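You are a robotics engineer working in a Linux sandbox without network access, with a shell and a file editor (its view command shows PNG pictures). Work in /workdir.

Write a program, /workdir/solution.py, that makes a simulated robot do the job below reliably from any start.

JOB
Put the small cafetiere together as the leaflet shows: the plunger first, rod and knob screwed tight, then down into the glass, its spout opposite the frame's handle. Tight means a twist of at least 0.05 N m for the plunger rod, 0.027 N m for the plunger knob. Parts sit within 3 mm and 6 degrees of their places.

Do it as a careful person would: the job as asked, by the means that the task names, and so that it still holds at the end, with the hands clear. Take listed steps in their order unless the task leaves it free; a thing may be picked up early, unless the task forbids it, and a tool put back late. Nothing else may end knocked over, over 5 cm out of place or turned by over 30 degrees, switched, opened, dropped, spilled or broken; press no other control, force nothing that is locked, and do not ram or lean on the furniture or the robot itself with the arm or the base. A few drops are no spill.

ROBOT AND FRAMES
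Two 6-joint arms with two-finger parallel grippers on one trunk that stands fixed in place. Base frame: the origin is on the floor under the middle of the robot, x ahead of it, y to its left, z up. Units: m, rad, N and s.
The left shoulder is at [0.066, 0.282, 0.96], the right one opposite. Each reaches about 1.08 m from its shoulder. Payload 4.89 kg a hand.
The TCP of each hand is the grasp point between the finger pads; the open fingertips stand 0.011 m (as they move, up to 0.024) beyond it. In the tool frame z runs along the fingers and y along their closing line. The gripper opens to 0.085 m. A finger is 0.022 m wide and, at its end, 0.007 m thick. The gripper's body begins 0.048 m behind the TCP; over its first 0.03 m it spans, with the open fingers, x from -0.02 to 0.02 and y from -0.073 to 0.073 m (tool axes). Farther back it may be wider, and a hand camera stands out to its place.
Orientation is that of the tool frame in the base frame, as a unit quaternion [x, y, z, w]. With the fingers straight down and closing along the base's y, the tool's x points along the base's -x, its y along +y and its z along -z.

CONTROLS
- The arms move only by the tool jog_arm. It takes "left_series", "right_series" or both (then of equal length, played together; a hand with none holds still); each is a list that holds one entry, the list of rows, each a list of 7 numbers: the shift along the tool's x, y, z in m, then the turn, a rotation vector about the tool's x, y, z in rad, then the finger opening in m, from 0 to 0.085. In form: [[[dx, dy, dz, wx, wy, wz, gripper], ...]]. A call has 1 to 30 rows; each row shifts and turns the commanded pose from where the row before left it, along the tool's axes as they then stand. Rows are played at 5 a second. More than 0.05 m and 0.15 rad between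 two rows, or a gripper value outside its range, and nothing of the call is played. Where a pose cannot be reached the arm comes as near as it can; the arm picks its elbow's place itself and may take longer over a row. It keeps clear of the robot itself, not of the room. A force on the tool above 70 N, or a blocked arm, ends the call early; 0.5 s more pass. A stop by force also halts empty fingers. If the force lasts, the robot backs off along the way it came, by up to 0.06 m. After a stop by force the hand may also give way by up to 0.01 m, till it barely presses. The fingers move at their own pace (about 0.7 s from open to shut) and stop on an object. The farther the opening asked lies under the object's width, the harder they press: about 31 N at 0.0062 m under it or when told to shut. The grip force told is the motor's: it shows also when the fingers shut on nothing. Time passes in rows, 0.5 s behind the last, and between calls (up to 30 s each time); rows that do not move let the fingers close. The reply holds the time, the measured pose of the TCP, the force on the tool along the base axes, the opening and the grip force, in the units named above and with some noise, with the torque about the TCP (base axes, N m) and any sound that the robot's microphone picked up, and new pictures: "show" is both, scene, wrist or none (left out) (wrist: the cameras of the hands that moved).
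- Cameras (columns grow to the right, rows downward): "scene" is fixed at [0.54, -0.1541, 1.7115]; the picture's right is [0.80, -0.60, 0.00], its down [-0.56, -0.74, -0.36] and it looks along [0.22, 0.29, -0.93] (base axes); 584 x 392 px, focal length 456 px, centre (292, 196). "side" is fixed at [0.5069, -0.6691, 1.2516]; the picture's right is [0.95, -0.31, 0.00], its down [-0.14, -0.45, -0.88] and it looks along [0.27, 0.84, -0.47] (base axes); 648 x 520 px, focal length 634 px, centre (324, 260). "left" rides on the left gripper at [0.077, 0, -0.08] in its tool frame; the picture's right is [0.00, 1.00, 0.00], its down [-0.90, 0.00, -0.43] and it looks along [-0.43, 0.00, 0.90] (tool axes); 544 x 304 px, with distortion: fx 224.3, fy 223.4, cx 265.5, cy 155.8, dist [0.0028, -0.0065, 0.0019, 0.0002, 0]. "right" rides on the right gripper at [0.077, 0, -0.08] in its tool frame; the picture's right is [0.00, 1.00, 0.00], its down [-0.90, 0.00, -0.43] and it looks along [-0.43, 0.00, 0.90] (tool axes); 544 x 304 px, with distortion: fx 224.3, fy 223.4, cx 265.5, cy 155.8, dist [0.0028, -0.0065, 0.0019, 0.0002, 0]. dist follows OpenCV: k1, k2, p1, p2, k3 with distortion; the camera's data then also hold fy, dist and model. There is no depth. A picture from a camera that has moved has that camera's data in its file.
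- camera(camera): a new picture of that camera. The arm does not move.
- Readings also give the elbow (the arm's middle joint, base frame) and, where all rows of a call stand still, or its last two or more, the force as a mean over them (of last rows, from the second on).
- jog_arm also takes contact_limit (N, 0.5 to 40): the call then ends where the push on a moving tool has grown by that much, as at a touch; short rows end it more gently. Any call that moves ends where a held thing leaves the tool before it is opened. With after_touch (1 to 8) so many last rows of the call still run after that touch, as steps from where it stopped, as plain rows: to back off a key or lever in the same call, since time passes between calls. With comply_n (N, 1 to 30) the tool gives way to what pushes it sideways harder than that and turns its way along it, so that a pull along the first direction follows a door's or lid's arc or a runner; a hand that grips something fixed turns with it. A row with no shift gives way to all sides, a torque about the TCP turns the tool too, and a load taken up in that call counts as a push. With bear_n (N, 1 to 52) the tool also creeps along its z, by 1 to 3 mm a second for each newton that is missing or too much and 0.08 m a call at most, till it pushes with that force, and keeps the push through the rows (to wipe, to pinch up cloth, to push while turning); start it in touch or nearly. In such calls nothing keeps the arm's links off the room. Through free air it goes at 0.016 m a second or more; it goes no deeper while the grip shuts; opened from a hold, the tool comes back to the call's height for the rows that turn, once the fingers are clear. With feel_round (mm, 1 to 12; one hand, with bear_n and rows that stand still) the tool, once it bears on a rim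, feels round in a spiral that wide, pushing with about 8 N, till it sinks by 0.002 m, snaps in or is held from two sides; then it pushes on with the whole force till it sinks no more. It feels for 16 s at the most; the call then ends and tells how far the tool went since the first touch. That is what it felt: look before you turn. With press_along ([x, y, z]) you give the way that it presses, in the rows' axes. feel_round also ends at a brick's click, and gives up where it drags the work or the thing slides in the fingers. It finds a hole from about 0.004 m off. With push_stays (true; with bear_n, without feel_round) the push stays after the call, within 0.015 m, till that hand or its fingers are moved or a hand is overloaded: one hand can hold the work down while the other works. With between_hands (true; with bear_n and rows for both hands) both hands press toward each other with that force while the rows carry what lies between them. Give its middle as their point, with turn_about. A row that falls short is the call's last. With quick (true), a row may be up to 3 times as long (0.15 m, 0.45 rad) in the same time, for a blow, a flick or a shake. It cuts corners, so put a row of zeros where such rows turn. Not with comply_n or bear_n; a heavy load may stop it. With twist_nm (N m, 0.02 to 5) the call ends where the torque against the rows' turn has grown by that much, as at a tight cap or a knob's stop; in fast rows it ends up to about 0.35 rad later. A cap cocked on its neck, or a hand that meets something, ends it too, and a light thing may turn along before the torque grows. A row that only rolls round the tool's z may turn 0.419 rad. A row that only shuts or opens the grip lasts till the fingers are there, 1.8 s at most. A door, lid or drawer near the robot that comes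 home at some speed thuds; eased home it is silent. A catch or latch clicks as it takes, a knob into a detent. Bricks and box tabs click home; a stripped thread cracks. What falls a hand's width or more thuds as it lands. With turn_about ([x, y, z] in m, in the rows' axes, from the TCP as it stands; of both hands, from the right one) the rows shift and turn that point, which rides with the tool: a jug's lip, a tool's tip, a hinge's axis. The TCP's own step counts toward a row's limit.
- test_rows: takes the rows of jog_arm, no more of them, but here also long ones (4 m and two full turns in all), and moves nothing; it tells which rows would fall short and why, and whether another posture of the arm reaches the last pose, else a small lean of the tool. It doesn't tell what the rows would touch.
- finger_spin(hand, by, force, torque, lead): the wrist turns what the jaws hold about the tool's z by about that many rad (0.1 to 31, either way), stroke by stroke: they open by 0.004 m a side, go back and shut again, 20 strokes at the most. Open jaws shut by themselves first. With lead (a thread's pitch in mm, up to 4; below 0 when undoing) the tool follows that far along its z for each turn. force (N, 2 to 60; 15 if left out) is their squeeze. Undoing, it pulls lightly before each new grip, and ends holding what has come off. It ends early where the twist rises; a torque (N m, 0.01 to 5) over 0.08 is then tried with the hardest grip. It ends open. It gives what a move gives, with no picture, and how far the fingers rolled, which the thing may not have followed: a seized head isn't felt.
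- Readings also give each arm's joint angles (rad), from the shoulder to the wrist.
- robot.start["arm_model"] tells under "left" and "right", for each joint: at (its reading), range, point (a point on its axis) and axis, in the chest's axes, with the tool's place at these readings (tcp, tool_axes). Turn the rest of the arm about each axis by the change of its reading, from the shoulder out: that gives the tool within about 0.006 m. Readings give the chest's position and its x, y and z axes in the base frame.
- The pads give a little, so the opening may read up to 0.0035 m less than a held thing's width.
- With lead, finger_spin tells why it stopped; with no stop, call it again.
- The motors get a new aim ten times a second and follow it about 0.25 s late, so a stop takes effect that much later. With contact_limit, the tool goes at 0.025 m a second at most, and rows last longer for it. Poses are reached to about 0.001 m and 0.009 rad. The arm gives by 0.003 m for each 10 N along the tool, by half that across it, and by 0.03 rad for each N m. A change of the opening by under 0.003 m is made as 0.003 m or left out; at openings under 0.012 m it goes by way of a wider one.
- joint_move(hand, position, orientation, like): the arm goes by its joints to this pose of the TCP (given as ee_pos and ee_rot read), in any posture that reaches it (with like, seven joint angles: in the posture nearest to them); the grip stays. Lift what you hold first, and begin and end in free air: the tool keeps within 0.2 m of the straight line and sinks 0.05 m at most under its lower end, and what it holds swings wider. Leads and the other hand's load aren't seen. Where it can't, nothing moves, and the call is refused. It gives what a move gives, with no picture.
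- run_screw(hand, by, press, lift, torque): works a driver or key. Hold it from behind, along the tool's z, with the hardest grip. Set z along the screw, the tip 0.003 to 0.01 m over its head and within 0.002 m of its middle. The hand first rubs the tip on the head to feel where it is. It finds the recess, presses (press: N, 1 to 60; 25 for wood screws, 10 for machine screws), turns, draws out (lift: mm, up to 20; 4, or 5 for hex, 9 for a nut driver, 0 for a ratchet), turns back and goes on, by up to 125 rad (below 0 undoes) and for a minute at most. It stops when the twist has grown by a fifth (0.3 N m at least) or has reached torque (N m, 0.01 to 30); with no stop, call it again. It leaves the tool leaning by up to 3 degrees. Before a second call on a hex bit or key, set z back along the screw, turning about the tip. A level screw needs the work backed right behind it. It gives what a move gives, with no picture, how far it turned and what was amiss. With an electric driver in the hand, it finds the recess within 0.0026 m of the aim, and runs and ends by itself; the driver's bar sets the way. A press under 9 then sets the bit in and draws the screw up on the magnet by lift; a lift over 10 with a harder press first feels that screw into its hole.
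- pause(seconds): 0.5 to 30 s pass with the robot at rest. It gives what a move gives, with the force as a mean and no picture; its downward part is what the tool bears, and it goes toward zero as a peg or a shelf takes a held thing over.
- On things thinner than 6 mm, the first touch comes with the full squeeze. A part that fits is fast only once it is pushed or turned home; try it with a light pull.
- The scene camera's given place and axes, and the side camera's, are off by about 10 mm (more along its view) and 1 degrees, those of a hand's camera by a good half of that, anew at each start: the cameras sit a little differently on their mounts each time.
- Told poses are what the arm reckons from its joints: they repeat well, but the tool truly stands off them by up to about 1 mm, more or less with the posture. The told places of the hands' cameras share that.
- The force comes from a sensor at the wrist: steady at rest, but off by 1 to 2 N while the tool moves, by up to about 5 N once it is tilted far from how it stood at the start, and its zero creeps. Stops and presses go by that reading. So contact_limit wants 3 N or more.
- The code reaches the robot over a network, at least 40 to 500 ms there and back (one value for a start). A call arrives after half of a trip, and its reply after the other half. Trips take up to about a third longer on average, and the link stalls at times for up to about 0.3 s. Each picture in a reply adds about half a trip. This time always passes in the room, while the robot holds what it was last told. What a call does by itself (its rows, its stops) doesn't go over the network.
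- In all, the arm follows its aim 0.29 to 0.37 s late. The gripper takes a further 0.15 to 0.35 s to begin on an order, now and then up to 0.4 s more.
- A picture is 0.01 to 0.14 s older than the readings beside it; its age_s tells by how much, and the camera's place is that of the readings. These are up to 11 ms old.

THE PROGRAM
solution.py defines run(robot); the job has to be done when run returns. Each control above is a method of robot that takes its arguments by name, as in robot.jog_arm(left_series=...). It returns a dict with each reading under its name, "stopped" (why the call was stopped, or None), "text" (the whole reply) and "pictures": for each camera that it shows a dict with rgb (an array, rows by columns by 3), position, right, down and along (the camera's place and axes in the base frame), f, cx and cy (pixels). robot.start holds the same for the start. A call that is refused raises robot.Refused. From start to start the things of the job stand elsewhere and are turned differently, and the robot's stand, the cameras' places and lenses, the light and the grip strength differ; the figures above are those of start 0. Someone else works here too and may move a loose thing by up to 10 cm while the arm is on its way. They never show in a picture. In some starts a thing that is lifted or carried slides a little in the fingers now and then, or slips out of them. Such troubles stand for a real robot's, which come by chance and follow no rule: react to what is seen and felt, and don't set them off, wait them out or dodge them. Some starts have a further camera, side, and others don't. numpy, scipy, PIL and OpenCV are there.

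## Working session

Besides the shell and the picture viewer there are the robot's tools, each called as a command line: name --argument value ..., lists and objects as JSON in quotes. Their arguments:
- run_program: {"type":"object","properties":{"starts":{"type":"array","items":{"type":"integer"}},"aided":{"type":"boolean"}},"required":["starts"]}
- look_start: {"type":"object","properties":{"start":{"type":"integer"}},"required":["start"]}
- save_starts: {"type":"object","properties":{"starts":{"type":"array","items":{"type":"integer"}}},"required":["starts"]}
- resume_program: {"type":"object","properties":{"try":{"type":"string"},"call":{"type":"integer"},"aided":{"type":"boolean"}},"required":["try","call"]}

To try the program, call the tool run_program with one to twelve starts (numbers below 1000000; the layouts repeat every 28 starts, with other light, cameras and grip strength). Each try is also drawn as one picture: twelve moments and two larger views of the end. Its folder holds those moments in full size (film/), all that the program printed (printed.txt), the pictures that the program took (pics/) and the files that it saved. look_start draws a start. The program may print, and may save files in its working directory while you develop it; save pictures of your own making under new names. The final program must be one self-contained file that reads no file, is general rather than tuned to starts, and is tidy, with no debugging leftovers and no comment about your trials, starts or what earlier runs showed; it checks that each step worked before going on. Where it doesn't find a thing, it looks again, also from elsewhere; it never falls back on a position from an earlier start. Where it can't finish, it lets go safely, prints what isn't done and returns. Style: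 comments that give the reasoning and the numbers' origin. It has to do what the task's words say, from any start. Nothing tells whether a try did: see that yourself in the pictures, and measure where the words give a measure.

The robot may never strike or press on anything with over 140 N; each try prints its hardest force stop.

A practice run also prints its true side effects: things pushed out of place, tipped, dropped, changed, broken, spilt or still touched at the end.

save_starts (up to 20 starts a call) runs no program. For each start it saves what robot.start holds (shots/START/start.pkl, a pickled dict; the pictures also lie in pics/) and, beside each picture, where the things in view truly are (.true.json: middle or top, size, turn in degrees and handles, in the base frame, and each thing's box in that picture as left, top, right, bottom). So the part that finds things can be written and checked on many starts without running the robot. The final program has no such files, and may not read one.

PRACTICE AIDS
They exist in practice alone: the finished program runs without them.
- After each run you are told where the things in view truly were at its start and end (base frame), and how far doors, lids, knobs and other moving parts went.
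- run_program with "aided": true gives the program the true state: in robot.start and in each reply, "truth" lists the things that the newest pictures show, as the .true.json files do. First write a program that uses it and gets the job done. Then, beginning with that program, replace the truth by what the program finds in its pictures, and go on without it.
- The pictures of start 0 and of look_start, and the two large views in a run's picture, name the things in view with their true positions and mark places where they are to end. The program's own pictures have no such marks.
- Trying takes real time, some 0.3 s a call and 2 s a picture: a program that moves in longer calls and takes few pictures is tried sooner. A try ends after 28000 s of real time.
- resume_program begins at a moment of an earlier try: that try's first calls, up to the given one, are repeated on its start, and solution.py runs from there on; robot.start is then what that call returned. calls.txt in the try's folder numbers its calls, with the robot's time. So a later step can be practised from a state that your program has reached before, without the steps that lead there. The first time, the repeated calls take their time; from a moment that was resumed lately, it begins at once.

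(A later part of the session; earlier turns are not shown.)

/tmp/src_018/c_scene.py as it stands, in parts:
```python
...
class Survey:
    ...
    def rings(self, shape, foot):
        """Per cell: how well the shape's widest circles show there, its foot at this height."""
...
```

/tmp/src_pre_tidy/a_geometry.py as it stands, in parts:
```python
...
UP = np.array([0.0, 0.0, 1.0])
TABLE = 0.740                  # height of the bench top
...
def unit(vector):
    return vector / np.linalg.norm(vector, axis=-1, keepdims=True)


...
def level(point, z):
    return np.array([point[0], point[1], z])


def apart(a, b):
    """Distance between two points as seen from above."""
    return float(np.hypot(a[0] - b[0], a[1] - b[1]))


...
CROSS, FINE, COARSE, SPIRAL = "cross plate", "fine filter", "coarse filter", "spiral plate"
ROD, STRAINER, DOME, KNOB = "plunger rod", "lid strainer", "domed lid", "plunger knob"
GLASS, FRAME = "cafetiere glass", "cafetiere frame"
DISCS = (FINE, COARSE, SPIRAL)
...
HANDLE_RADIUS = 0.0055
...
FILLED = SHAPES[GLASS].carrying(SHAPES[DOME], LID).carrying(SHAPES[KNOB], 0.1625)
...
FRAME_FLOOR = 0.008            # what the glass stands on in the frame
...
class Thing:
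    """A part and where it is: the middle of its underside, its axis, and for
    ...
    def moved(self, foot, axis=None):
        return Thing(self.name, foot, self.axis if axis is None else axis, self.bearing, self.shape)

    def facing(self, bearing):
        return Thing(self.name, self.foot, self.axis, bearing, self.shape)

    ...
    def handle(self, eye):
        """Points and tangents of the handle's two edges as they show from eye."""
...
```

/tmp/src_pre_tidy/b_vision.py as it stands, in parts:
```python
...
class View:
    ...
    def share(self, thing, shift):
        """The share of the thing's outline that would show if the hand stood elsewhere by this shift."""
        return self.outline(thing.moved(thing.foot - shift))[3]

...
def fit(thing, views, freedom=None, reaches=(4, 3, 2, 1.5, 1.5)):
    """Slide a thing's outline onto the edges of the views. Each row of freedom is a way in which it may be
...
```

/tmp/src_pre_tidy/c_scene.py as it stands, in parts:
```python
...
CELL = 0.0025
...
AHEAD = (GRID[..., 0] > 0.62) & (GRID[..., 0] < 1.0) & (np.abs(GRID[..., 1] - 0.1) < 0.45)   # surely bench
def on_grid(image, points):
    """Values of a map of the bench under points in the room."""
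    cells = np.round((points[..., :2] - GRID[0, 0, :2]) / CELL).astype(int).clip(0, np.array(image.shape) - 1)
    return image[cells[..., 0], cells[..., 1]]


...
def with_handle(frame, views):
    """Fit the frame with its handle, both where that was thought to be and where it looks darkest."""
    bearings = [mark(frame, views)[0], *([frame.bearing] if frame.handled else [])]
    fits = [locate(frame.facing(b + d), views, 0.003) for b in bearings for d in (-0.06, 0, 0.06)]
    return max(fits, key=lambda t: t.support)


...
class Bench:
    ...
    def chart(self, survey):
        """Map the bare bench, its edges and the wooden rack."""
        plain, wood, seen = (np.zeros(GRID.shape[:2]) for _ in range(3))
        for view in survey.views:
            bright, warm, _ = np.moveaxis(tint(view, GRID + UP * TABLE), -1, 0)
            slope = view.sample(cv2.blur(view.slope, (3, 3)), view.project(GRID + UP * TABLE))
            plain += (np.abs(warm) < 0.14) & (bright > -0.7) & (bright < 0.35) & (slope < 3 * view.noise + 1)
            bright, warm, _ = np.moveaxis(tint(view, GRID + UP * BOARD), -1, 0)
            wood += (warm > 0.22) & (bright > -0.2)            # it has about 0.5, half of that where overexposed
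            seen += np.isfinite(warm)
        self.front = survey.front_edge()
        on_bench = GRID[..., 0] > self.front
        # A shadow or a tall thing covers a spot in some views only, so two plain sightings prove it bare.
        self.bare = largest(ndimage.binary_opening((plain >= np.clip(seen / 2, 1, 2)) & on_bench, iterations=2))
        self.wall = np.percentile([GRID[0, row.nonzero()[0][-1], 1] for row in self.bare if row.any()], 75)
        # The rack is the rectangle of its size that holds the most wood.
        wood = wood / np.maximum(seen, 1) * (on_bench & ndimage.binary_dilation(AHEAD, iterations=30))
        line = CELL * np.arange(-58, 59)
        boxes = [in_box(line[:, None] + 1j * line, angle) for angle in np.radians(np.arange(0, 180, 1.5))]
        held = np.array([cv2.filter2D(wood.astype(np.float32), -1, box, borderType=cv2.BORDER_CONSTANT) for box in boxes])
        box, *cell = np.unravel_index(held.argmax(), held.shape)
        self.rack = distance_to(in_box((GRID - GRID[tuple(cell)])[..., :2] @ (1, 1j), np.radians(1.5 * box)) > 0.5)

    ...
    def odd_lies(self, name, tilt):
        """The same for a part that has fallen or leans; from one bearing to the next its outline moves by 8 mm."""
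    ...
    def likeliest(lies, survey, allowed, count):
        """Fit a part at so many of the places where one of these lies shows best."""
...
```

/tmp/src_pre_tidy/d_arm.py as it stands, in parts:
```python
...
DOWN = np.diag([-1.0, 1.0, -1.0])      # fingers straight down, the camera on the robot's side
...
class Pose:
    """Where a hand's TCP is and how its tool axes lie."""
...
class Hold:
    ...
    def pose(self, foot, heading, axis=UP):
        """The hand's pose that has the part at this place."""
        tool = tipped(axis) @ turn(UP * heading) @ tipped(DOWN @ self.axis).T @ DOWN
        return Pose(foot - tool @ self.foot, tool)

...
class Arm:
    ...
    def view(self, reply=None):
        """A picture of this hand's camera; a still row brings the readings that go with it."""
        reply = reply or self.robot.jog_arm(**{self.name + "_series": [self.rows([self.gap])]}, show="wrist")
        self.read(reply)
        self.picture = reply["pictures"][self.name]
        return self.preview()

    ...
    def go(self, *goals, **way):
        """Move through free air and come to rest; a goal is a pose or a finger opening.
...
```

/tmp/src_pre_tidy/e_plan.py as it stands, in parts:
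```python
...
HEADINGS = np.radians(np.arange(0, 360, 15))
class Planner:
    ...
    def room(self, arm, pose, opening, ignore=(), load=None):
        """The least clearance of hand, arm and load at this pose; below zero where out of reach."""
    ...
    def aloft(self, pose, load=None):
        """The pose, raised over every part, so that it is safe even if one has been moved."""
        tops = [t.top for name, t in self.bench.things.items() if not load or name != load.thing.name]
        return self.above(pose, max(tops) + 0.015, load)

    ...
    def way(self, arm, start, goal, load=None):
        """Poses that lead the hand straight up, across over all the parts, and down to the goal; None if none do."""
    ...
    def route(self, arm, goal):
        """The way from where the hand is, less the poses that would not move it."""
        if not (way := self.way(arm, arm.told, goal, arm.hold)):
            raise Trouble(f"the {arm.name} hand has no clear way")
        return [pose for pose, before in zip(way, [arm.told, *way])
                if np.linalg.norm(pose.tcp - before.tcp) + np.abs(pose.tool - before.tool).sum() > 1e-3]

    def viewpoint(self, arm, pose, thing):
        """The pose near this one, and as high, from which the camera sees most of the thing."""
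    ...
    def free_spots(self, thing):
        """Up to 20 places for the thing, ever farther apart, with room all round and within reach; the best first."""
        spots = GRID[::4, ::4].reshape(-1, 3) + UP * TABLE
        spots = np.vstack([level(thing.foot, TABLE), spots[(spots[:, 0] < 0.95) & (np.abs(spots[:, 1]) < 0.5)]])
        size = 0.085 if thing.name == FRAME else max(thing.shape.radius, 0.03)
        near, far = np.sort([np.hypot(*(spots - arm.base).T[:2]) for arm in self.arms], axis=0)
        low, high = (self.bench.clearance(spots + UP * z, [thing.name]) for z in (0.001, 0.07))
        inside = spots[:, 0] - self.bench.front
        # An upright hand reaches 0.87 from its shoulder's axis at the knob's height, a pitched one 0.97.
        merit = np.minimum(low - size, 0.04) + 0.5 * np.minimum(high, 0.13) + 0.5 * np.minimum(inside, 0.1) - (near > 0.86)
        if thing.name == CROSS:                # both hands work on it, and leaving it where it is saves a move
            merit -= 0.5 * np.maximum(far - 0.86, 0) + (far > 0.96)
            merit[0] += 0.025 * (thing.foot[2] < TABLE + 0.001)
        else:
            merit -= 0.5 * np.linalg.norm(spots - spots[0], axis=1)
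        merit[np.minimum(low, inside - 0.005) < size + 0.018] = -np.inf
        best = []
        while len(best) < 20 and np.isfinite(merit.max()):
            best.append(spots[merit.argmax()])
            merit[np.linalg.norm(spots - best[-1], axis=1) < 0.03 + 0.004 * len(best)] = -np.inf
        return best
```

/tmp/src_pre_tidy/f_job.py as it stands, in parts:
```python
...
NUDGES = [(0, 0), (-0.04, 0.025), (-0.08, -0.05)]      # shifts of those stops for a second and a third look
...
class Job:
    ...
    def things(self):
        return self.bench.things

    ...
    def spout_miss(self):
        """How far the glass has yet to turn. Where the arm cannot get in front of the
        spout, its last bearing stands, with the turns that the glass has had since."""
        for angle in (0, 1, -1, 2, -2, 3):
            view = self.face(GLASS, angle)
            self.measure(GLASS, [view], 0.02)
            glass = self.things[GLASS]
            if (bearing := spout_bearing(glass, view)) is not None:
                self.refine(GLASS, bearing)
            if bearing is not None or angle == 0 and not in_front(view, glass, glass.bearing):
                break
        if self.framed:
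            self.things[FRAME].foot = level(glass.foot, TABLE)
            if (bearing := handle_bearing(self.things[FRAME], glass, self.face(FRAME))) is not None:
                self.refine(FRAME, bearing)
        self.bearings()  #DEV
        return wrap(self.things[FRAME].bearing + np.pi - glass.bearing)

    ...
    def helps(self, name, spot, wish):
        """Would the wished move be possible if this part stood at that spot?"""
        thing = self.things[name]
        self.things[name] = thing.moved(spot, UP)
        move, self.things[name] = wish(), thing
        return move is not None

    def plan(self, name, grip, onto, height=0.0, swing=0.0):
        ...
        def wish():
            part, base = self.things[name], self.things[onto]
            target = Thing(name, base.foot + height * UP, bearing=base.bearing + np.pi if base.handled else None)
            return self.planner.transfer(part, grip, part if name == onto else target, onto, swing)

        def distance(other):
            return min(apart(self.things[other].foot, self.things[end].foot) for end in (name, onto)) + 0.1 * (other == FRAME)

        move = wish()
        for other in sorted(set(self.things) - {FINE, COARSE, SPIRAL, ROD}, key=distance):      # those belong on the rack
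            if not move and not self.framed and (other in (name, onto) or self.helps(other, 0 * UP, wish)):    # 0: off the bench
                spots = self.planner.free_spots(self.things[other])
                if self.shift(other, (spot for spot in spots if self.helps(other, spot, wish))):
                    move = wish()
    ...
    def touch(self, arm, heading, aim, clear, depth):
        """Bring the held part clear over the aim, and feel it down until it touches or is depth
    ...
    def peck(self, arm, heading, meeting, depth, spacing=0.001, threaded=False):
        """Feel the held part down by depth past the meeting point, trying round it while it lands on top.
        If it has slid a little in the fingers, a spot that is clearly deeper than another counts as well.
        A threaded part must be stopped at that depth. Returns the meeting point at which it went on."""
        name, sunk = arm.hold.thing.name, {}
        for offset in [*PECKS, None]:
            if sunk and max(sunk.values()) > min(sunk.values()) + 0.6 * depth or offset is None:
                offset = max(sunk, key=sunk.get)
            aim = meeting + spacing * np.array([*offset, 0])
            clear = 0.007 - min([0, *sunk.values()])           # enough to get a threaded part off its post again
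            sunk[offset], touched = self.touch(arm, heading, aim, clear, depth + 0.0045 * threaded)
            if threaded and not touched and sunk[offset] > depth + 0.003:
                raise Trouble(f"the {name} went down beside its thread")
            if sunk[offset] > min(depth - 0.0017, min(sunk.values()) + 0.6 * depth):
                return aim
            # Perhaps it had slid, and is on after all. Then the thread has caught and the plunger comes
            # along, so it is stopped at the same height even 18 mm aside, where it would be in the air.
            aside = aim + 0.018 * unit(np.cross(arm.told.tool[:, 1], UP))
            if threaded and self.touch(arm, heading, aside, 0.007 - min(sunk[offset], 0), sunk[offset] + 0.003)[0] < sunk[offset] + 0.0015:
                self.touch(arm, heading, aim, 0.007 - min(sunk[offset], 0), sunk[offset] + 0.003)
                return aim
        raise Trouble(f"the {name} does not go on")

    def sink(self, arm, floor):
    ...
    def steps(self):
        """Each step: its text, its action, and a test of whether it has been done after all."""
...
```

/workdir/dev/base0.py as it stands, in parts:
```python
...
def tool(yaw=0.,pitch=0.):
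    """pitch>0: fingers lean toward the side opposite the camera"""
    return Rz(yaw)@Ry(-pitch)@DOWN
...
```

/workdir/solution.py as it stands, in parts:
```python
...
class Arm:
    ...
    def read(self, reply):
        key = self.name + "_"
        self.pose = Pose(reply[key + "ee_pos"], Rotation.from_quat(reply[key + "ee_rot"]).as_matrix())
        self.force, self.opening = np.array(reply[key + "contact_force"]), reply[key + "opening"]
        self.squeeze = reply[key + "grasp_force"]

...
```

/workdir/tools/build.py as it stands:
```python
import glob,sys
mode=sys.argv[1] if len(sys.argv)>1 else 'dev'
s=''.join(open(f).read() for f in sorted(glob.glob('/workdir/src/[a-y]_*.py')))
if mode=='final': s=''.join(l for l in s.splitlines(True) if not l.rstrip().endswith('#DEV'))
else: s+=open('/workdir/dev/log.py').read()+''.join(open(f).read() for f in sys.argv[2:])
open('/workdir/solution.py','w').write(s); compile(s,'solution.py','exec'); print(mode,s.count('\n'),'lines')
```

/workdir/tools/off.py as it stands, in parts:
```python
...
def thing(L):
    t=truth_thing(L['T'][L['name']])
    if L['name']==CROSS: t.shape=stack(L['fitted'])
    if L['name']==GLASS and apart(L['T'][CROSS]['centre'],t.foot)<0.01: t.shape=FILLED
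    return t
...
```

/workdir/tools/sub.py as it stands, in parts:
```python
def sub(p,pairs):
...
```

```bash
cd /workdir; cat src/b_vision.py src/d_arm.py
```

```text
# ---------------------------------------------------------------- pictures

class View:
    """One picture of an arm's camera. mount is that camera's error (shift and turn along
    its own axes); all its views share the array, so a calibration corrects them all."""

    def __init__(self, picture, arm):
        self.mount, self.tcp, self.tool, self.opening = arm.mount, arm.pose.tcp, arm.pose.tool, arm.opening
        self.told_eye, self.told_axes = arm.pose.world(arm.eye), self.tool @ arm.eye_axes
        self.focal = np.array([picture["f"], picture["fy"]])
        self.centre = np.array([picture["cx"], picture["cy"]])
        self.dist = picture["dist"]
        self.rgb = cv2.GaussianBlur(picture["rgb"].astype(np.float32), (0, 0), 0.6)
        self.gx, self.gy = (cv2.Scharr(self.rgb, cv2.CV_32F, *d, scale=1 / 32) for d in ((1, 0), (0, 1)))
        self.slope = np.sqrt((self.gx ** 2 + self.gy ** 2).mean(axis=2))
        self.noise = max(float(np.median(self.slope)), 0.4)   # most of a picture is plain bench
        self.bench = None                                     # its colour; see tint
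        self.aim()

    def aim(self):
        """Place the camera by the present calibration and mask the fingers."""
        self.eye = self.told_eye + self.told_axes @ self.mount[:3]
        self.axes = self.told_axes @ turn(self.mount[3:])
        self.free = np.zeros(self.slope.shape, np.float32)
        self.free[3:-3, 3:-3] = 1
        for block in gripper_blocks(self.opening)[:6]:
            self.hide(self.tcp + block.reshape(-1, 3) @ self.tool.T)

    def hide(self, points):
        hull = cv2.convexHull(np.round(self.project(points)).clip(-4000, 4000).astype(np.int32))
        cv2.fillConvexPoly(self.free, hull, 0)
        cv2.polylines(self.free, [hull], True, 0, 6)

    def without(self, points):
        """This view, less what lies behind these points."""
        view = copy.copy(self)
        view.free = self.free.copy()
        view.hide(points)
        return view

    def project(self, points):
        p = (points - self.eye) @ self.axes
        depth = np.maximum(p[..., 2], 1e-3)
        x, y = (p[..., 0] / depth).clip(-3, 3), (p[..., 1] / depth).clip(-3, 3)
        k1, k2, p1, p2, k3 = self.dist
        r2 = np.minimum(x * x + y * y, 2.5)              # the lens model holds only within the picture
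        radial = 1 + r2 * (k1 + r2 * (k2 + r2 * k3))
        bent = np.stack([x * radial + 2 * p1 * x * y + p2 * (r2 + 2 * x * x),
                         y * radial + 2 * p2 * x * y + p1 * (r2 + 2 * y * y)], -1)
        return bent * self.focal + self.centre

    @staticmethod
    def sample(image, pixels):
        """Values of an image at pixels (any array of them), zero outside."""
        grid = (pixels[None] if pixels.ndim == 2 else pixels).astype(np.float32)
        values = cv2.remap(image, grid[..., 0], grid[..., 1], cv2.INTER_LINEAR)
        return values[0] if pixels.ndim == 2 else values

    def colours(self, points):
        """Colours at points in the room, NaN where the picture does not show them."""
        pixels = self.project(points)
        return np.where(self.sample(self.free, pixels)[..., None] > 0.99, self.sample(self.rgb, pixels), np.nan)

    def outline(self, thing):
        """The thing's edge points that this picture shows: room points, pixels and
        edge normals, and the share of the whole outline that they make up."""
        axes = tipped(thing.axis)
        eye = (self.eye - thing.foot) @ axes
        pixel = np.linalg.norm(eye - UP * thing.shape.height / 2) / self.focal[0]
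        points, tangents = thing.shape.outline(eye, max(2.5 * pixel, 0.002))
        pieces = [(thing.foot + points @ axes.T, tangents @ axes.T), *([thing.handle(self.eye)] if thing.handled else [])]
        points, pixels, normals = self.trace(*map(np.vstack, zip(*pieces)))
        hidden_under = BOARD if thing.name == ROD and np.isclose(thing.foot[2], HOLE) else 0
        shown = (self.sample(self.free, pixels) > 0.99) & (points[:, 2] >= hidden_under)
        return points[shown], pixels[shown], normals[shown], shown.mean()

    def share(self, thing, shift):
        """The share of the thing's outline that would show if the hand stood elsewhere by this shift."""
        return self.outline(thing.moved(thing.foot - shift))[3]

    def trace(self, points, tangents):
        pixels = self.project(points)
        return points, pixels, unit(self.project(points + 2e-4 * tangents) - pixels + 1e-9)[:, ::-1] * (1, -1)

    def pads(self):
        points, tangents = pad_edges(self.opening)
        return self.trace(self.tcp + points @ self.tool.T, tangents @ self.tool.T)

    def edge_strength(self, pixels, normals):
        """0 to 1: is there an edge with this normal? A faint edge counts like a bright
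        one, or the glass and the grey metal would lose against every highlight."""
        gx, gy = self.sample(self.gx, pixels), self.sample(self.gy, pixels)
        nx, ny = normals[..., :1], normals[..., 1:]
        across = np.sqrt(((gx * nx + gy * ny) ** 2).mean(axis=-1))
        along = np.sqrt(((gy * nx - gx * ny) ** 2).mean(axis=-1))
        clear = np.maximum(across - 1.5 * along - self.noise, 0)
        return clear / (clear + 1.5 * self.noise), across

    def edges(self, outline, reach, strongest=False):
        """Match an outline to the nearest (or strongest) edges within reach pixels. Gives the room
        points, how their pixels move across the edge with them, the distances and their weights."""
        points, pixels, normals = outline[:3]
        if len(points) < 8:
            return np.zeros((0, 3)), np.zeros((0, 3)), np.zeros(0), np.zeros(0)
        steps = np.arange(-reach - 1, reach + 1.1, 0.5)
        strength, slope = self.edge_strength(pixels[:, None] + steps[:, None] * normals[:, None], normals[:, None])
        left, middle, right = slope[:, :-2], slope[:, 1:-1], slope[:, 2:]
        merit = ((middle > left) & (middle >= right)) * strength[:, 1:-1]
        best = np.arange(len(points)), (merit * (middle if strongest else np.exp(-(steps[1:-1] / reach) ** 2))).argmax(axis=1)
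        bend = np.minimum(left[best] - 2 * middle[best] + right[best], -1e-6)
        offsets = steps[1:-1][best[1]] + (0.25 * (left[best] - right[best]) / bend).clip(-0.5, 0.5)
        rates = np.stack([((self.project(points + d) - pixels) * normals).sum(axis=1) / 1e-4
                          for d in 1e-4 * np.eye(3)], axis=1)
        return points, rates, offsets, merit[best]


def twist_rates(points, rates, pivot):
    """How edge pixels move with a shift and with a turn about the pivot."""
    return np.hstack([rates, np.cross(points - pivot, rates)])


def trust(offsets, weights, reach):
    """Least-squares weights that let stray edges fade out; a good edge lies within about 0.4 pixel."""
    return weights / (1 + (offsets / (0.2 * reach + 0.1)) ** 2) ** 2 / 0.4 ** 2


def fit(thing, views, freedom=None, reaches=(4, 3, 2, 1.5, 1.5)):
    """Slide a thing's outline onto the edges of the views. Each row of freedom is a way in which it may be
    off, and about how far: a shift and a turn about its foot. Without it, it stays on what it rests on."""
    if freedom is None:
        leans = thing.lean > 0.001
        freedom = np.diag([0.01, 0.01, 0.002, 0.08, 0.08, 0.1])[[True, True, leans, leans, leans, thing.handled]]
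    thing, off = thing.moved(thing.foot), np.zeros(len(freedom))
    for reach in reaches:
        points, rates, offsets, weights = map(np.concatenate, zip(*(v.edges(v.outline(thing), reach) for v in views)))
        if len(points) < 8:
            return thing
        rates = twist_rates(points, rates, thing.foot) @ freedom.T
        weighted = rates.T * trust(offsets, weights, reach)
        step = np.linalg.solve(weighted @ rates + np.eye(len(off)), weighted @ offsets - off)
        off += step
        thing = thing.twisted(step @ freedom)
    thing.support = float(np.mean(weights * np.exp(-((offsets - rates @ step) / 0.9) ** 2)))
    return thing


def locate(thing, views, spread):
    """Fit the thing within spread of its place, at its height. Ringed parts match their own outline in more
    than one way, so the three likeliest places are all tried; of like fits the nearest is taken."""
    pixel = min(np.linalg.norm(v.eye - thing.foot) / v.focal[0] for v in views)
    count = min(int(spread / (1.3 * pixel)) + 1, 25)
    x, y = np.mgrid[-count:count + 1, -count:count + 1] * spread / count
    shifts, score = np.stack([x, y, 0 * x], -1), np.zeros(x.shape)
    for view in views:
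        points, _, normals, _ = view.outline(thing)
        if len(points):
            points, normals = (a[::1 + len(points) // 120] for a in (points, normals))
            pixels = view.project(points + shifts.reshape(-1, 1, 3))
            score += view.edge_strength(pixels, normals[None])[0].sum(axis=1).reshape(x.shape)
    score *= np.hypot(x, y) <= spread
    peaks = (score == ndimage.maximum_filter(score, 3)) & (score > 0.7 * score.max())
    starts = [0 * UP, *shifts[peaks][np.argsort(-score[peaks])[:3]]]
    fits = [fit(thing.moved(thing.foot + shift), views) for shift in starts]
    best = max(fits, key=lambda t: t.support - 10 * apart(t.foot, thing.foot))
    for _ in range(3 * (best.lean > 0.001 and best.support > 0.15)):       # sliding alone is slow to find a tilt
        twists = 0.08 * np.r_[[np.zeros(6)], np.eye(6)[3:5], -np.eye(6)[3:5]]
        best = max((fit(best.twisted(twist), views) for twist in twists), key=lambda t: t.support)
    return best


def calibrate(views):
    """Correct one camera's mount by the finger pads, whose place in the hand is known. That makes it
    exact where it counts, at the fingers: a few tenths of a mm there, 1 to 2 mm across the bench."""
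    mount, line = views[0].mount, np.arange(-0.015, 0.0151, 0.001)
    shifts = np.array(list(itertools.product(line, line, line[::2])))
    score = 0
    for view in views:
        points, _, normals = (a[::2] for a in view.pads())
        pixels = view.project(points - (shifts @ view.told_axes.T)[:, None])
        score = score + view.edge_strength(pixels, normals[None])[0].mean(axis=1)
    mount[:3] += shifts[np.argmax(score)]
    prior = np.diag(1 / np.r_[[0.005] * 3, [0.008] * 3] ** 2)      # the robot's data: about 6 mm, 0.6 degrees
    for reach in (5, 5, 4, 3, 3, 2.5, 2, 2, 2):
        normal, pull = prior.copy(), -prior @ mount
        for view in views:
            view.aim()
            points, rates, offsets, weights = view.edges(view.pads(), reach, strongest=True)
            twist = twist_rates(points, rates, view.eye)
            rates = -np.hstack([twist[:, :3] @ view.told_axes, twist[:, 3:] @ view.told_axes])
            weighted = rates.T * trust(offsets, weights, 1.5 * reach)
            normal, pull = normal + weighted @ rates, pull + weighted @ offsets
        mount += np.linalg.solve(normal, pull)
    for view in views:
        view.aim()


# ---------------------------------------------------------------- the arms

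DOWN = np.diag([-1.0, 1.0, -1.0])      # fingers straight down, the camera on the robot's side
ROLL = 2.9                             # the wrist rolls 3.05 either way; this much is used
STRETCH = 0.803                        # upper arm and forearm span 0.817; this keeps the elbow bent


class Pose:
    """Where a hand's TCP is and how its tool axes lie."""

    def __init__(self, tcp, tool):
        self.tcp, self.tool = np.array(tcp, float), tool

    def shifted(self, shift):
        return Pose(self.tcp + shift, self.tool)

    def swung(self, pivot, angle):
        """Turned about the vertical through the pivot; clockwise from above is negative."""
        swing = turn(UP * angle)
        return Pose(pivot + swing @ (self.tcp - pivot), swing @ self.tool)

    def world(self, points):
        return self.tcp + points @ self.tool.T


def tool_axes(heading, pitch=0.0, bank=0.0):
    """Fingers down, then pitched forward, away from the camera's side, then turned to the heading."""
    return turn(UP * heading) @ turn([bank, -pitch, 0]) @ DOWN


@functools.lru_cache(maxsize=None)
def gripper_points(opening):
    """Points on the hand's surface, close enough together that the rod cannot slip between them."""
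    points = []
    for block in gripper_blocks(opening):
        for axis in range(3):
            spacing = 0.008 if block[..., 2].min() > -0.02 else 0.013
            count = 2 + int(np.linalg.norm(np.diff(block[tuple(slice(None, None, n - 1) for n in block.shape[:3])],
                                                   axis=axis), axis=-1).max() / spacing)
            block = np.linspace(*np.moveaxis(block, axis, 0), count, axis=axis)
        outer = np.ones(block.shape[:3], bool)
        outer[1:-1, 1:-1, 1:-1] = False
        points.append(block[outer])
    return np.vstack(points)


class Hold:
    """How a part sits in a hand: its foot and its axis in the tool frame, and how far it could slide down
    there. Once it is gripped, also the opening on it, the opening that frees it, and the hand's pose then."""

    def __init__(self, thing, foot, axis, slack):
        self.thing, self.foot, self.axis, self.slack = thing, foot, unit(axis), slack
        self.width = self.wide = self.origin = None

    def pose(self, foot, heading, axis=UP):
        """The hand's pose that has the part at this place."""
        tool = tipped(axis) @ turn(UP * heading) @ tipped(DOWN @ self.axis).T @ DOWN
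        return Pose(foot - tool @ self.foot, tool)

    def part(self, pose):
        return self.thing.moved(pose.world(self.foot), pose.tool @ self.axis)

    def skin(self):
        """The part's surface in the tool frame, both as it was gripped and slid down."""
        points = self.foot + self.thing.shape.skin() @ (DOWN @ tipped(DOWN @ self.axis)).T
        return np.vstack([points, points - self.slack * self.axis])


class Arm:
    """One arm: its reach, the pose it was last told, and its readings."""

    def __init__(self, robot, name):
        self.robot, self.name, self.side = robot, name, 1 if name == "left" else -1
        self.base = np.add(robot.start["chest position"], robot.start["arm_model"][name]["point"][0])
        self.rest = Pose([0.43, 0.33 if self.side > 0 else -0.46, 1.08], DOWN)     # off the bench; a wall stands on the left
        self.read(robot.start)
        self.told, self.gap, self.hold = self.pose, min(self.opening, 0.085), None
        picture = robot.start["pictures"][name]
        self.eye = (picture["position"] - self.pose.tcp) @ self.pose.tool
        self.eye_axes = self.pose.tool.T @ np.array([picture[k] for k in ("right", "down", "along")]).T
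        self.mount = np.zeros(6)

    def read(self, reply):
        key = self.name + "_"
        self.pose = Pose(reply[key + "ee_pos"], Rotation.from_quat(reply[key + "ee_rot"]).as_matrix())
        self.force, self.opening = np.array(reply[key + "contact_force"]), reply[key + "opening"]
        self.squeeze = reply[key + "grasp_force"]

    def view(self, reply=None):
        """A picture of this hand's camera; a still row brings the readings that go with it."""
        reply = reply or self.robot.jog_arm(**{self.name + "_series": [self.rows([self.gap])]}, show="wrist")
        self.read(reply)
        self.picture = reply["pictures"][self.name]
        return self.preview()

    def preview(self):
        """The last picture as if taken now: it tells what a picture would hide."""
        view = View(self.picture, self)
        if self.hold:
            view.hide(self.pose.world(self.hold.skin()))
        return view

    def posture(self, pose):
        """Inverse kinematics with the link lengths of arm_model. Gives whether the pose is within
        reach, the arm's bearing, the wrist's roll and the middles of wrist and forearm."""
        wrist = pose.tcp - 0.242 * pose.tool[:, 2]
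        span = max(apart(wrist, self.base), 0.2)
        bearing = np.arctan2(*(wrist - self.base)[1::-1]) + self.side * np.arcsin(0.1333 / span)
        across = np.array([-np.sin(bearing), np.cos(bearing), 0])
        hinge = np.cross(pose.tool[:, 2], across)
        bend, hinge = np.linalg.norm(hinge), unit(hinge)      # bend 0: the wrist is singular
        roll = np.arctan2(np.cross(-hinge, pose.tool[:, 0]) @ pose.tool[:, 2], -hinge @ pose.tool[:, 0])
        inner = wrist - 0.1 * hinge
        end = inner + self.side * 0.1333 * across
        reached = 0.3 < np.linalg.norm(end - self.base) < STRETCH and abs(roll) < ROLL + 0.03 and bend > 0.55
        links = [wrist + 0.08 * pose.tool[:, 2], wrist, inner, (inner + end) / 2, end, end + 0.1 * unit(self.base - end)]
        return reached, bearing, roll, np.array(links)

    def reaches(self, *poses):
        return all(self.posture(pose)[0] for pose in poses)

    def upright(self, tcp, roll):
        """The pose with the fingers straight down and the wrist at this roll."""
        return Pose(tcp, tool_axes(self.posture(Pose(tcp, DOWN))[1] - roll))

    def height(self, pose):
        """The height of the held part's foot at this pose."""
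        return self.hold.part(pose).foot[2]

    def line(self, start, end, speed=0.045, pivot=np.zeros(3)):
        """The poses of the rows from start to end. Heading and lean change evenly, so a held part stays
        upright, and the heading goes the way round that the wrist's roll allows. The pivot, a point
        of the tool frame, moves straight."""
        ends = []
        for pose in (start, end):
            lean = tipped(-pose.tool[:, 2])
            heading = rotvec(lean.T @ pose.tool @ DOWN)[2]
            bank, pitch, _ = turn(-UP * heading) @ rotvec(lean) * (1, -1, 1)
            _, bearing, roll, _ = self.posture(pose)
            ends.append(np.array([*pose.world(pivot), bearing - roll + wrap(heading - bearing + roll), pitch, bank]))
        change = ends[1] - ends[0]
        angle = np.hypot(change[3] * (1 + 0.1 * np.abs(ends[0][4:]).sum()), np.abs(change[4:]).sum())
        count = 1 + int(max(np.linalg.norm(change[:3]) / speed, angle / 0.135))   # rows end at 0.05 m, 0.15 rad
        poses = [Pose(p[:3], tool_axes(*p[3:])) for p in np.linspace(*ends, count + 1)[1:]]
        return [pose.shifted(-pose.tool @ pivot) for pose in poses]

    @staticmethod
    def rolls(start, angle):
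        """This pose of an upright hand, and the rows that roll it from there; such a row may turn 0.419."""
        return [start.swung(start.tcp, a) for a in np.linspace(0, angle, 2 + int(abs(angle) / 0.41))]

    def rows(self, steps):
        """Rows for a list of poses and finger openings. Each row starts where the rounded
        rows before it really lead, so the rounding never adds up."""
        rows = []
        for step in steps:
            shift = spin = np.zeros(3)
            if isinstance(step, Pose):
                shift = np.round((step.tcp - self.told.tcp) @ self.told.tool, 4)
                spin = np.round(rotvec(self.told.tool.T @ step.tool), 3)
                if abs(spin[2]) > 0.15:                    # a long row may only roll
                    shift, spin = np.zeros(3), spin * UP
                self.told = Pose(self.told.world(shift), self.told.tool @ turn(spin))
            else:
                self.gap = step
            rows.append([float(v) for v in (*shift, *spin, self.gap)])
        return rows

    def play(self, steps, **options):
        """Go through the steps. Returns why the robot stopped early, or None."""
        for first in range(0, len(steps), 30):
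            reply = self.robot.jog_arm(**{self.name + "_series": [self.rows(steps[first:first + 30])]}, **options)
            self.read(reply)
            if reply["stopped"]:
                self.told = self.pose          # after a stop the robot holds the pose it got to
                return reply["stopped"]
        return None

    def go(self, *goals, **way):
        """Move through free air and come to rest; a goal is a pose or a finger opening.
        A still row at each goal keeps the lagging arm from cutting the corner."""
        steps, last = [], self.told
        for goal in goals:
            steps += self.line(last, goal, **way) + [goal] if isinstance(goal, Pose) else [goal]
            last = goal if isinstance(goal, Pose) else last
        stopped = self.play(steps)
        # The robot's own aim is never told, so rows are reckoned on from where the hand has come to rest.
        self.told = self.pose
        if not stopped and np.linalg.norm(self.pose.tcp - last.tcp) > 0.012:       # gently make up for a short move
            stopped = self.play(self.line(self.told, last) + [last], contact_limit=8)
            self.told = self.pose
        if stopped or np.linalg.norm(self.pose.tcp - last.tcp) > 0.012:
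            raise Trouble(f"the {self.name} hand did not get where it was sent ({stopped})")

    def settle(self, goal):
        """Go there, and take out the error that the readings then show, also at the far end of a held part."""
        self.go(goal, speed=0.02)
        tip = self.hold.foot if self.hold else np.zeros(3)
        if np.linalg.norm(goal.world(tip) - self.pose.world(tip)) > 0.0003:
            self.go(goal)

    def lower(self, depth, speed=0.0015, limit=3.5):
        """Go down by this much, or until something is touched; tells whether. The stop takes 0.3 s,
        and the arm gives 1 mm for about 2 N, so each mm of a row adds about 3 N to the limit."""
        return self.play(self.line(self.told, self.told.shifted(-UP * depth), speed), contact_limit=limit) is not None

    def press(self, force, zero):
        """Bear down with this force; zero is the sensor's reading in free air. Arm and pads
        give 1 mm for 2 to 4 N, so steps of 1 mm for each 3.5 N missing do not overshoot."""
        for _ in range(5):
            missing = force - (self.force[2] - zero)
            if missing < 0.8:
                break
            self.play([self.told.shifted(-UP * min(missing / 3500, 0.003)), self.gap, self.gap])

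    def ease(self):
        """The pose that takes the push off again."""
        return Pose(level(self.told.tcp, self.pose.tcp[2]), self.told.tool)

    def swing(self, pivot, angle, step, **options):
        """Turn clockwise about the vertical through the pivot; tells whether the twist stopped it."""
        count = int(np.ceil(angle / step))
        spin = np.round(-angle / count * UP @ self.told.tool, 3)
        reply = self.robot.jog_arm(**{self.name + "_series": [[[0.0, 0.0, 0.0, *map(float, spin), self.gap]] * count]},
                                   turn_about=[float(v) for v in (pivot - self.told.tcp) @ self.told.tool], **options)
        self.read(reply)
        swing = turn(self.told.tool @ spin * count)
        self.told = self.pose if reply["stopped"] else Pose(pivot + swing @ (self.told.tcp - pivot), swing @ self.told.tool)
        return bool(reply["stopped"])
```

```bash
cd /workdir; python tools/build.py final; awk 'length>120 {print FILENAME":"FNR": "length}' solution.py | wc -l; for f in src/*.py; do grep -vn '#DEV$' $f | awk -v f=$f '{l=$0; sub(/^[0-9]+:/,"",l); if (length(l)>122) print f":"$0}'; done
cat > tools/unused.py <<'EOF'
import ast,collections,sys
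s=open('/workdir/solution.py').read(); t=ast.parse(s)
loads=collections.Counter(); 
for n in ast.walk(t):
    if isinstance(n,ast.Name) and isinstance(n.ctx,ast.Load): loads[n.id]+=1
    if isinstance(n,ast.Attribute) and isinstance(n.ctx,ast.Load): loads[n.attr]+=1
for n in ast.walk(t):
    if isinstance(n,(ast.FunctionDef,ast.ClassDef)) and not loads[n.name] and not n.name.startswith('__'): print('unused def',n.name)
    if isinstance(n,ast.Attribute) and isinstance(n.ctx,ast.Store) and not loads[n.attr]: print('unused attr',n.attr,n.lineno)
    if isinstance(n,ast.FunctionDef):
        L={x.id for x in ast.walk(n) if isinstance(x,ast.Name) and isinstance(x.ctx,ast.Load)}
        for x in ast.walk(n):
            if isinstance(x,ast.Name) and isinstance(x.ctx,ast.Store) and x.id not in L and x.id!='_': print('unused var',n.name,x.id,x.lineno)
        for a in n.args.args:
            if a.arg not in L and a.arg!='self': print('unused arg',n.name,a.arg)
for n in t.body:
    if isinstance(n,ast.Assign):
        for x in ast.walk(n):
            if isinstance(x,ast.Name) and isinstance(x.ctx,ast.Store) and not loads[x.id]: print('unused const',x.id)
EOF
python tools/unused.py
```

```text
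final 1785 lines
32
src/a_geometry.py:204:        return np.vstack([(line + k * HANDLE_RADIUS * unit(sides))[clear] for k in (1, -1)]), np.tile(tangents[clear], (2, 1))
src/a_geometry.py:223:        columns = [(*(self.foot + z * self.axis)[:2], r, self.foot[2] + z * self.axis[2] + r * self.lean) for r, z in steps]
src/b_vision.py:111:        best = np.arange(len(points)), (merit * (middle if strongest else np.exp(-(steps[1:-1] / reach) ** 2))).argmax(axis=1)
src/c_scene.py:34:    return np.clip(0.5 + np.minimum(0.12 - np.abs(along.real), 0.075 - np.abs(along.imag)) / CELL, 0, 1).astype(np.float32)
src/c_scene.py:87:        cells, layers = np.round((thing.foot + points)[:, :2] / CELL).astype(int), np.round((thing.foot + points)[:, 2] / 0.005)
src/c_scene.py:119:    return (*np.median(looks, axis=0), *(np.abs(power[[n, 2 * n]]).sum() / np.abs(power[2:]).sum() for n in (4, 6))) if looks else None
src/c_scene.py:291:                         for t in self.likeliest(self.odd_lies(name, tilt), survey, allowed, 3) if tilt == 0 or t.lean > 0.07]
src/c_scene.py:293:        return max(((merit, t) for merit, t in fits if not t or on_grid(outside, t.foot) < 0.005), key=lambda pair: pair[0])[1]
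src/d_arm.py:77:        self.rest = Pose([0.43, 0.33 if self.side > 0 else -0.46, 1.08], DOWN)     # off the bench; a wall stands on the left
src/d_arm.py:230:        self.told = self.pose if reply["stopped"] else Pose(pivot + swing @ (self.told.tcp - pivot), swing @ self.told.tool)
src/e_plan.py:110:            if thing.bearing is not None:      # no finger is to come within 30 degrees of the handle, better none of the spout
src/e_plan.py:111:                take = np.where(np.abs(np.sin(HEADINGS - thing.bearing)) > 0.87, take + (np.inf if thing.handled else 12), take)
src/e_plan.py:145:        seen = thing.moved(view.tcp + view.tool @ ((thing.foot - pose.tcp) @ pose.tool), view.tool @ (thing.axis @ pose.tool))
src/e_plan.py:147:        shifts = [a * ahead + b * np.cross(UP, ahead) for a in np.arange(-0.21, 0.061, 0.03) for b in (0, -0.05, 0.05, -0.1, 0.1)]
src/e_plan.py:154:            if all(self.room(arm, p, arm.gap, ignore, arm.hold) > 0.012 for p in passes) and self.way(arm, arm.told, spot, arm.hold):
src/e_plan.py:167:        merit = np.minimum(low - size, 0.04) + 0.5 * np.minimum(high, 0.13) + 0.5 * np.minimum(inside, 0.1) - (near > 0.86)
src/f_job.py:10:PECKS = [(0, 0)] + [(r * np.cos(a), r * np.sin(a)) for r, n in ((1.1, 6), (2.2, 10)) for a in 2 * np.pi * np.arange(n) / n]
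src/f_job.py:109:            if not missing or nudge is NUDGES[-1] and self.unsure not in missing and all(name in self.things for name in missing):
src/f_job.py:122:        found[FRAME] = self.things[FRAME].moved(level(glass.foot, TABLE)) if self.framed else with_handle(found[FRAME], views)
src/f_job.py:316:            return min(apart(self.things[other].foot, self.things[end].foot) for end in (name, onto)) + 0.1 * (other == FRAME)
src/f_job.py:320:            if not move and not self.framed and (other in (name, onto) or self.helps(other, 0 * UP, wish)):    # 0: off the bench
src/f_job.py:408:            if threaded and self.touch(arm, heading, aside, 0.007 - min(sunk[offset], 0), sunk[offset] + 0.003)[0] < sunk[offset] + 0.0015:
src/f_job.py:559:            self.things[GLASS] = Thing(GLASS, level(glass.foot, TABLE + FRAME_FLOOR), UP, glass.bearing + there - here, FILLED)
unused def run
```

```bash
cd /workdir; for f in src/*.py; do grep -vn '#DEV$' $f | awk -v f=$f '{l=$0; sub(/^[0-9]+:/,"",l); if (length(l)>120 && length(l)<=122) print f":"$0}'; done; cat tools/sub.py
```

```text
src/a_geometry.py:129:        r, z = (np.r_[np.interp(at, length, column), ring][:, None] for column, ring in zip(self.profile.T, self.rings.T))
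src/a_geometry.py:247:    lines = [((near, y0, z1), (near, y1, z1), 5), ((near, y0, z1), (far, y0, z1), 8), ((far, y0, z1), (far, y0, z0), 14),
src/b_vision.py:73:        pieces = [(thing.foot + points @ axes.T, tangents @ axes.T), *([thing.handle(self.eye)] if thing.handled else [])]
src/c_scene.py:181:    frame = max((fit(frame.facing(frame.bearing + d), views, freedom) for d in (-0.06, 0, 0.06)), key=lambda t: t.support)
src/c_scene.py:239:        held = np.array([cv2.filter2D(wood.astype(np.float32), -1, box, borderType=cv2.BORDER_CONSTANT) for box in boxes])
src/d_arm.py:118:        links = [wrist + 0.08 * pose.tool[:, 2], wrist, inner, (inner + end) / 2, end, end + 0.1 * unit(self.base - end)]
src/e_plan.py:104:                if apart(thing.foot, target.foot) < 0.01:          # turned on the spot, through all the headings between
src/f_job.py:229:        arm.go(*self.planner.route(arm, self.planner.viewpoint(arm, self.planner.aloft(pose_at(thing), arm.hold), thing)))
src/f_job.py:319:        for other in sorted(set(self.things) - {FINE, COARSE, SPIRAL, ROD}, key=distance):      # those belong on the rack
def sub(p,pairs):
    s=open(p).read()
    for a,b in pairs:
        if isinstance(a,tuple):
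            i=s.index(a[0]); j=s.index(a[1],i) if a[1] else len(s); s=s[:i]+b+s[j:]
        else:
            assert s.count(a)==1,(p,a,s.count(a)); s=s.replace(a,b)
    open(p,'w').write(s)
```

```bash
cd /workdir; cat > /tmp/tidy.py <<'EOF'
exec(open('/workdir/tools/sub.py').read())
sub('src/a_geometry.py',[
("""        r, z = (np.r_[np.interp(at, length, column), ring][:, None] for column, ring in zip(self.profile.T, self.rings.T))
""","""        r, z = (np.r_[np.interp(at, length, self.profile[:, k]), self.rings[:, k]][:, None] for k in (0, 1))
"""),
("""        return np.vstack([(line + k * HANDLE_RADIUS * unit(sides))[clear] for k in (1, -1)]), np.tile(tangents[clear], (2, 1))
""","""        edges = [(line + k * HANDLE_RADIUS * unit(sides))[clear] for k in (1, -1)]
        return np.vstack(edges), np.tile(tangents[clear], (2, 1))
"""),
("""        columns = [(*(self.foot + z * self.axis)[:2], r, self.foot[2] + z * self.axis[2] + r * self.lean) for r, z in steps]
""","""        columns = [(*(self.foot + z * self.axis)[:2], r, self.foot[2] + z * self.axis[2] + r * self.lean)
                   for r, z in steps]
"""),
("""    lines = [((near, y0, z1), (near, y1, z1), 5), ((near, y0, z1), (far, y0, z1), 8), ((far, y0, z1), (far, y0, z0), 14),
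             ((near, y1, z1), (near, y1, z0), 8), ((near, y0 + 0.002, z0), (near, y1, z0), 4)]
""","""    lines = [((near, y0, z1), (near, y1, z1), 5), ((near, y0, z1), (far, y0, z1), 8),      # from, to, how many points
             ((far, y0, z1), (far, y0, z0), 14), ((near, y1, z1), (near, y1, z0), 8),
             ((near, y0 + 0.002, z0), (near, y1, z0), 4)]
"""),
])
sub('src/b_vision.py',[
("""        pieces = [(thing.foot + points @ axes.T, tangents @ axes.T), *([thing.handle(self.eye)] if thing.handled else [])]
""","""        pieces = [(thing.foot + points @ axes.T, tangents @ axes.T)]
        if thing.handled:
            pieces.append(thing.handle(self.eye))
"""),
("""        best = np.arange(len(points)), (merit * (middle if strongest else np.exp(-(steps[1:-1] / reach) ** 2))).argmax(axis=1)
""","""        favour = middle if strongest else np.exp(-(steps[1:-1] / reach) ** 2)
        best = np.arange(len(points)), (merit * favour).argmax(axis=1)
"""),
])
sub('src/c_scene.py',[
("""    return np.clip(0.5 + np.minimum(0.12 - np.abs(along.real), 0.075 - np.abs(along.imag)) / CELL, 0, 1).astype(np.float32)
""","""    inside = np.minimum(0.12 - np.abs(along.real), 0.075 - np.abs(along.imag))
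    return np.clip(0.5 + inside / CELL, 0, 1).astype(np.float32)
"""),
("""        cells, layers = np.round((thing.foot + points)[:, :2] / CELL).astype(int), np.round((thing.foot + points)[:, 2] / 0.005)
""","""        points = thing.foot + points
        cells, layers = np.round(points[:, :2] / CELL).astype(int), np.round(points[:, 2] / 0.005)
"""),
("""    return (*np.median(looks, axis=0), *(np.abs(power[[n, 2 * n]]).sum() / np.abs(power[2:]).sum() for n in (4, 6))) if looks else None
""","""    if not looks:
        return None
    return *np.median(looks, axis=0), *(np.abs(power[[n, 2 * n]]).sum() / np.abs(power[2:]).sum() for n in (4, 6))
"""),
("""    frame = max((fit(frame.facing(frame.bearing + d), views, freedom) for d in (-0.06, 0, 0.06)), key=lambda t: t.support)
""","""    fits = [fit(frame.facing(frame.bearing + d), views, freedom) for d in (-0.06, 0, 0.06)]
    frame = max(fits, key=lambda t: t.support)
"""),
("""        wood = wood / np.maximum(seen, 1) * (on_bench & ndimage.binary_dilation(AHEAD, iterations=30))
""","""        wood = np.float32(wood / np.maximum(seen, 1) * (on_bench & ndimage.binary_dilation(AHEAD, iterations=30)))
"""),
("cv2.filter2D(wood.astype(np.float32), -1, box,","cv2.filter2D(wood, -1, box,"),
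("""                         for t in self.likeliest(self.odd_lies(name, tilt), survey, allowed, 3) if tilt == 0 or t.lean > 0.07]
""","""                         for t in self.likeliest(self.odd_lies(name, tilt), survey, allowed, 3)
                         if tilt == 0 or t.lean > 0.07]
"""),
("""        return max(((merit, t) for merit, t in fits if not t or on_grid(outside, t.foot) < 0.005), key=lambda pair: pair[0])[1]
""","""        fits = [(merit, t) for merit, t in fits if not t or on_grid(outside, t.foot) < 0.005]
        return max(fits, key=lambda pair: pair[0])[1]
"""),
])
sub('src/d_arm.py',[
("""        self.rest = Pose([0.43, 0.33 if self.side > 0 else -0.46, 1.08], DOWN)     # off the bench; a wall stands on the left
""","""        # At rest the hand is off the bench; the left one keeps farther in, as a wall stands on that side.
        self.rest = Pose([0.43, 0.33 if self.side > 0 else -0.46, 1.08], DOWN)
"""),
("""        links = [wrist + 0.08 * pose.tool[:, 2], wrist, inner, (inner + end) / 2, end, end + 0.1 * unit(self.base - end)]
""","""        forearm = end + 0.1 * unit(self.base - end)
        links = [wrist + 0.08 * pose.tool[:, 2], wrist, inner, (inner + end) / 2, end, forearm]
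"""),
("""        self.told = self.pose if reply["stopped"] else Pose(pivot + swing @ (self.told.tcp - pivot), swing @ self.told.tool)
""","""        swung = Pose(pivot + swing @ (self.told.tcp - pivot), swing @ self.told.tool)
        self.told = self.pose if reply["stopped"] else swung
"""),
])
sub('src/e_plan.py',[
("""                if apart(thing.foot, target.foot) < 0.01:          # turned on the spot, through all the headings between
""","""                if apart(thing.foot, target.foot) < 0.01:      # turned on the spot, through all the headings between
"""),
("""            if thing.bearing is not None:      # no finger is to come within 30 degrees of the handle, better none of the spout
                take = np.where(np.abs(np.sin(HEADINGS - thing.bearing)) > 0.87, take + (np.inf if thing.handled else 12), take)
""","""            if thing.bearing is not None:      # no finger within 30 degrees of the handle, and better none of the spout
                close = np.abs(np.sin(HEADINGS - thing.bearing)) > 0.87
                take = np.where(close, take + (np.inf if thing.handled else 12), take)
"""),
("""        seen = thing.moved(view.tcp + view.tool @ ((thing.foot - pose.tcp) @ pose.tool), view.tool @ (thing.axis @ pose.tool))
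        ahead = unit(np.cross(pose.tool[:, 1], UP))
        shifts = [a * ahead + b * np.cross(UP, ahead) for a in np.arange(-0.21, 0.061, 0.03) for b in (0, -0.05, 0.05, -0.1, 0.1)]
        shares = np.array([view.share(seen, view.tool @ (shift @ pose.tool)) for shift in shifts])
""","""        as_now = view.tool @ pose.tool.T       # turns what lies round that pose to lie so round the hand as it now is
        seen = thing.moved(view.tcp + as_now @ (thing.foot - pose.tcp), as_now @ thing.axis)
        ahead = unit(np.cross(pose.tool[:, 1], UP))
        shifts = [a * ahead + b * np.cross(UP, ahead)
                  for a in np.arange(-0.21, 0.061, 0.03) for b in (0, -0.05, 0.05, -0.1, 0.1)]
        shares = np.array([view.share(seen, as_now @ shift) for shift in shifts])
"""),
("""            if all(self.room(arm, p, arm.gap, ignore, arm.hold) > 0.012 for p in passes) and self.way(arm, arm.told, spot, arm.hold):
""","""            clear = all(self.room(arm, p, arm.gap, ignore, arm.hold) > 0.012 for p in passes)
            if clear and self.way(arm, arm.told, spot, arm.hold):
"""),
("""        # An upright hand reaches 0.87 from its shoulder's axis at the knob's height, a pitched one 0.97.
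        merit = np.minimum(low - size, 0.04) + 0.5 * np.minimum(high, 0.13) + 0.5 * np.minimum(inside, 0.1) - (near > 0.86)
""","""        merit = np.minimum(low - size, 0.04) + 0.5 * np.minimum(high, 0.13) + 0.5 * np.minimum(inside, 0.1)
        # An upright hand reaches 0.87 from its shoulder's axis at the knob's height, a pitched one 0.97.
        merit -= near > 0.86
"""),
])
sub('src/f_job.py',[
("""PECKS = [(0, 0)] + [(r * np.cos(a), r * np.sin(a)) for r, n in ((1.1, 6), (2.2, 10)) for a in 2 * np.pi * np.arange(n) / n]
""","""PECKS = [(0, 0)] + [(r * np.cos(a), r * np.sin(a))
                    for r, n in ((1.1, 6), (2.2, 10)) for a in 2 * np.pi * np.arange(n) / n]
"""),
("""            if not missing or nudge is NUDGES[-1] and self.unsure not in missing and all(name in self.things for name in missing):
""","""            can_wait = self.unsure not in missing and all(name in self.things for name in missing)
            if not missing or can_wait and nudge is NUDGES[-1]:
"""),
("""        found[FRAME] = self.things[FRAME].moved(level(glass.foot, TABLE)) if self.framed else with_handle(found[FRAME], views)
""","""        if self.framed:
            found[FRAME] = self.things[FRAME].moved(level(glass.foot, TABLE))
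        else:
            found[FRAME] = with_handle(found[FRAME], views)
"""),
("""        arm.go(*self.planner.route(arm, self.planner.viewpoint(arm, self.planner.aloft(pose_at(thing), arm.hold), thing)))
""","""        high = self.planner.viewpoint(arm, self.planner.aloft(pose_at(thing), arm.hold), thing)
        arm.go(*self.planner.route(arm, high))
"""),
("""        def distance(other):
            return min(apart(self.things[other].foot, self.things[end].foot) for end in (name, onto)) + 0.1 * (other == FRAME)

        move = wish()
        for other in sorted(set(self.things) - {FINE, COARSE, SPIRAL, ROD}, key=distance):      # those belong on the rack
            if not move and not self.framed and (other in (name, onto) or self.helps(other, 0 * UP, wish)):    # 0: off the bench
""","""        def distance(other):
            nearest = min(apart(self.things[other].foot, self.things[end].foot) for end in (name, onto))
            return nearest + 0.1 * (other == FRAME)            # the frame is the last to be disturbed

        move, gone = wish(), np.zeros(3)       # a place off the bench
        for other in sorted(set(self.things) - {*DISCS, ROD}, key=distance):       # those belong on the rack
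            if not move and not self.framed and (other in (name, onto) or self.helps(other, gone, wish)):
"""),
("""            aside = aim + 0.018 * unit(np.cross(arm.told.tool[:, 1], UP))
            if threaded and self.touch(arm, heading, aside, 0.007 - min(sunk[offset], 0), sunk[offset] + 0.003)[0] < sunk[offset] + 0.0015:
                self.touch(arm, heading, aim, 0.007 - min(sunk[offset], 0), sunk[offset] + 0.003)
                return aim
""","""            aside = aim + 0.018 * unit(np.cross(arm.told.tool[:, 1], UP))
            span = 0.007 - min(sunk[offset], 0), sunk[offset] + 0.003
            if threaded and self.touch(arm, heading, aside, *span)[0] < sunk[offset] + 0.0015:
                self.touch(arm, heading, aim, *span)
                return aim
"""),
("""            self.things[GLASS] = Thing(GLASS, level(glass.foot, TABLE + FRAME_FLOOR), UP, glass.bearing + there - here, FILLED)
""","""            foot = level(glass.foot, TABLE + FRAME_FLOOR)
            self.things[GLASS] = Thing(GLASS, foot, UP, glass.bearing + there - here, FILLED)
"""),
])
EOF
python /tmp/tidy.py; python tools/build.py final; awk 'length>120 {print FNR": "$0}' solution.py; python --version; cat /tmp/y2.txt | cut -c1-300
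```

```text
final 1815 lines
Python 3.13.15
020_start101 218 put the domed lid on | the right hand did not get where | ok
020_start104 30 put the fine filter on | the domed lid is not where it wa | ok
020_start101 226 put the domed lid on | the domed lid is not where it wa | ok
```

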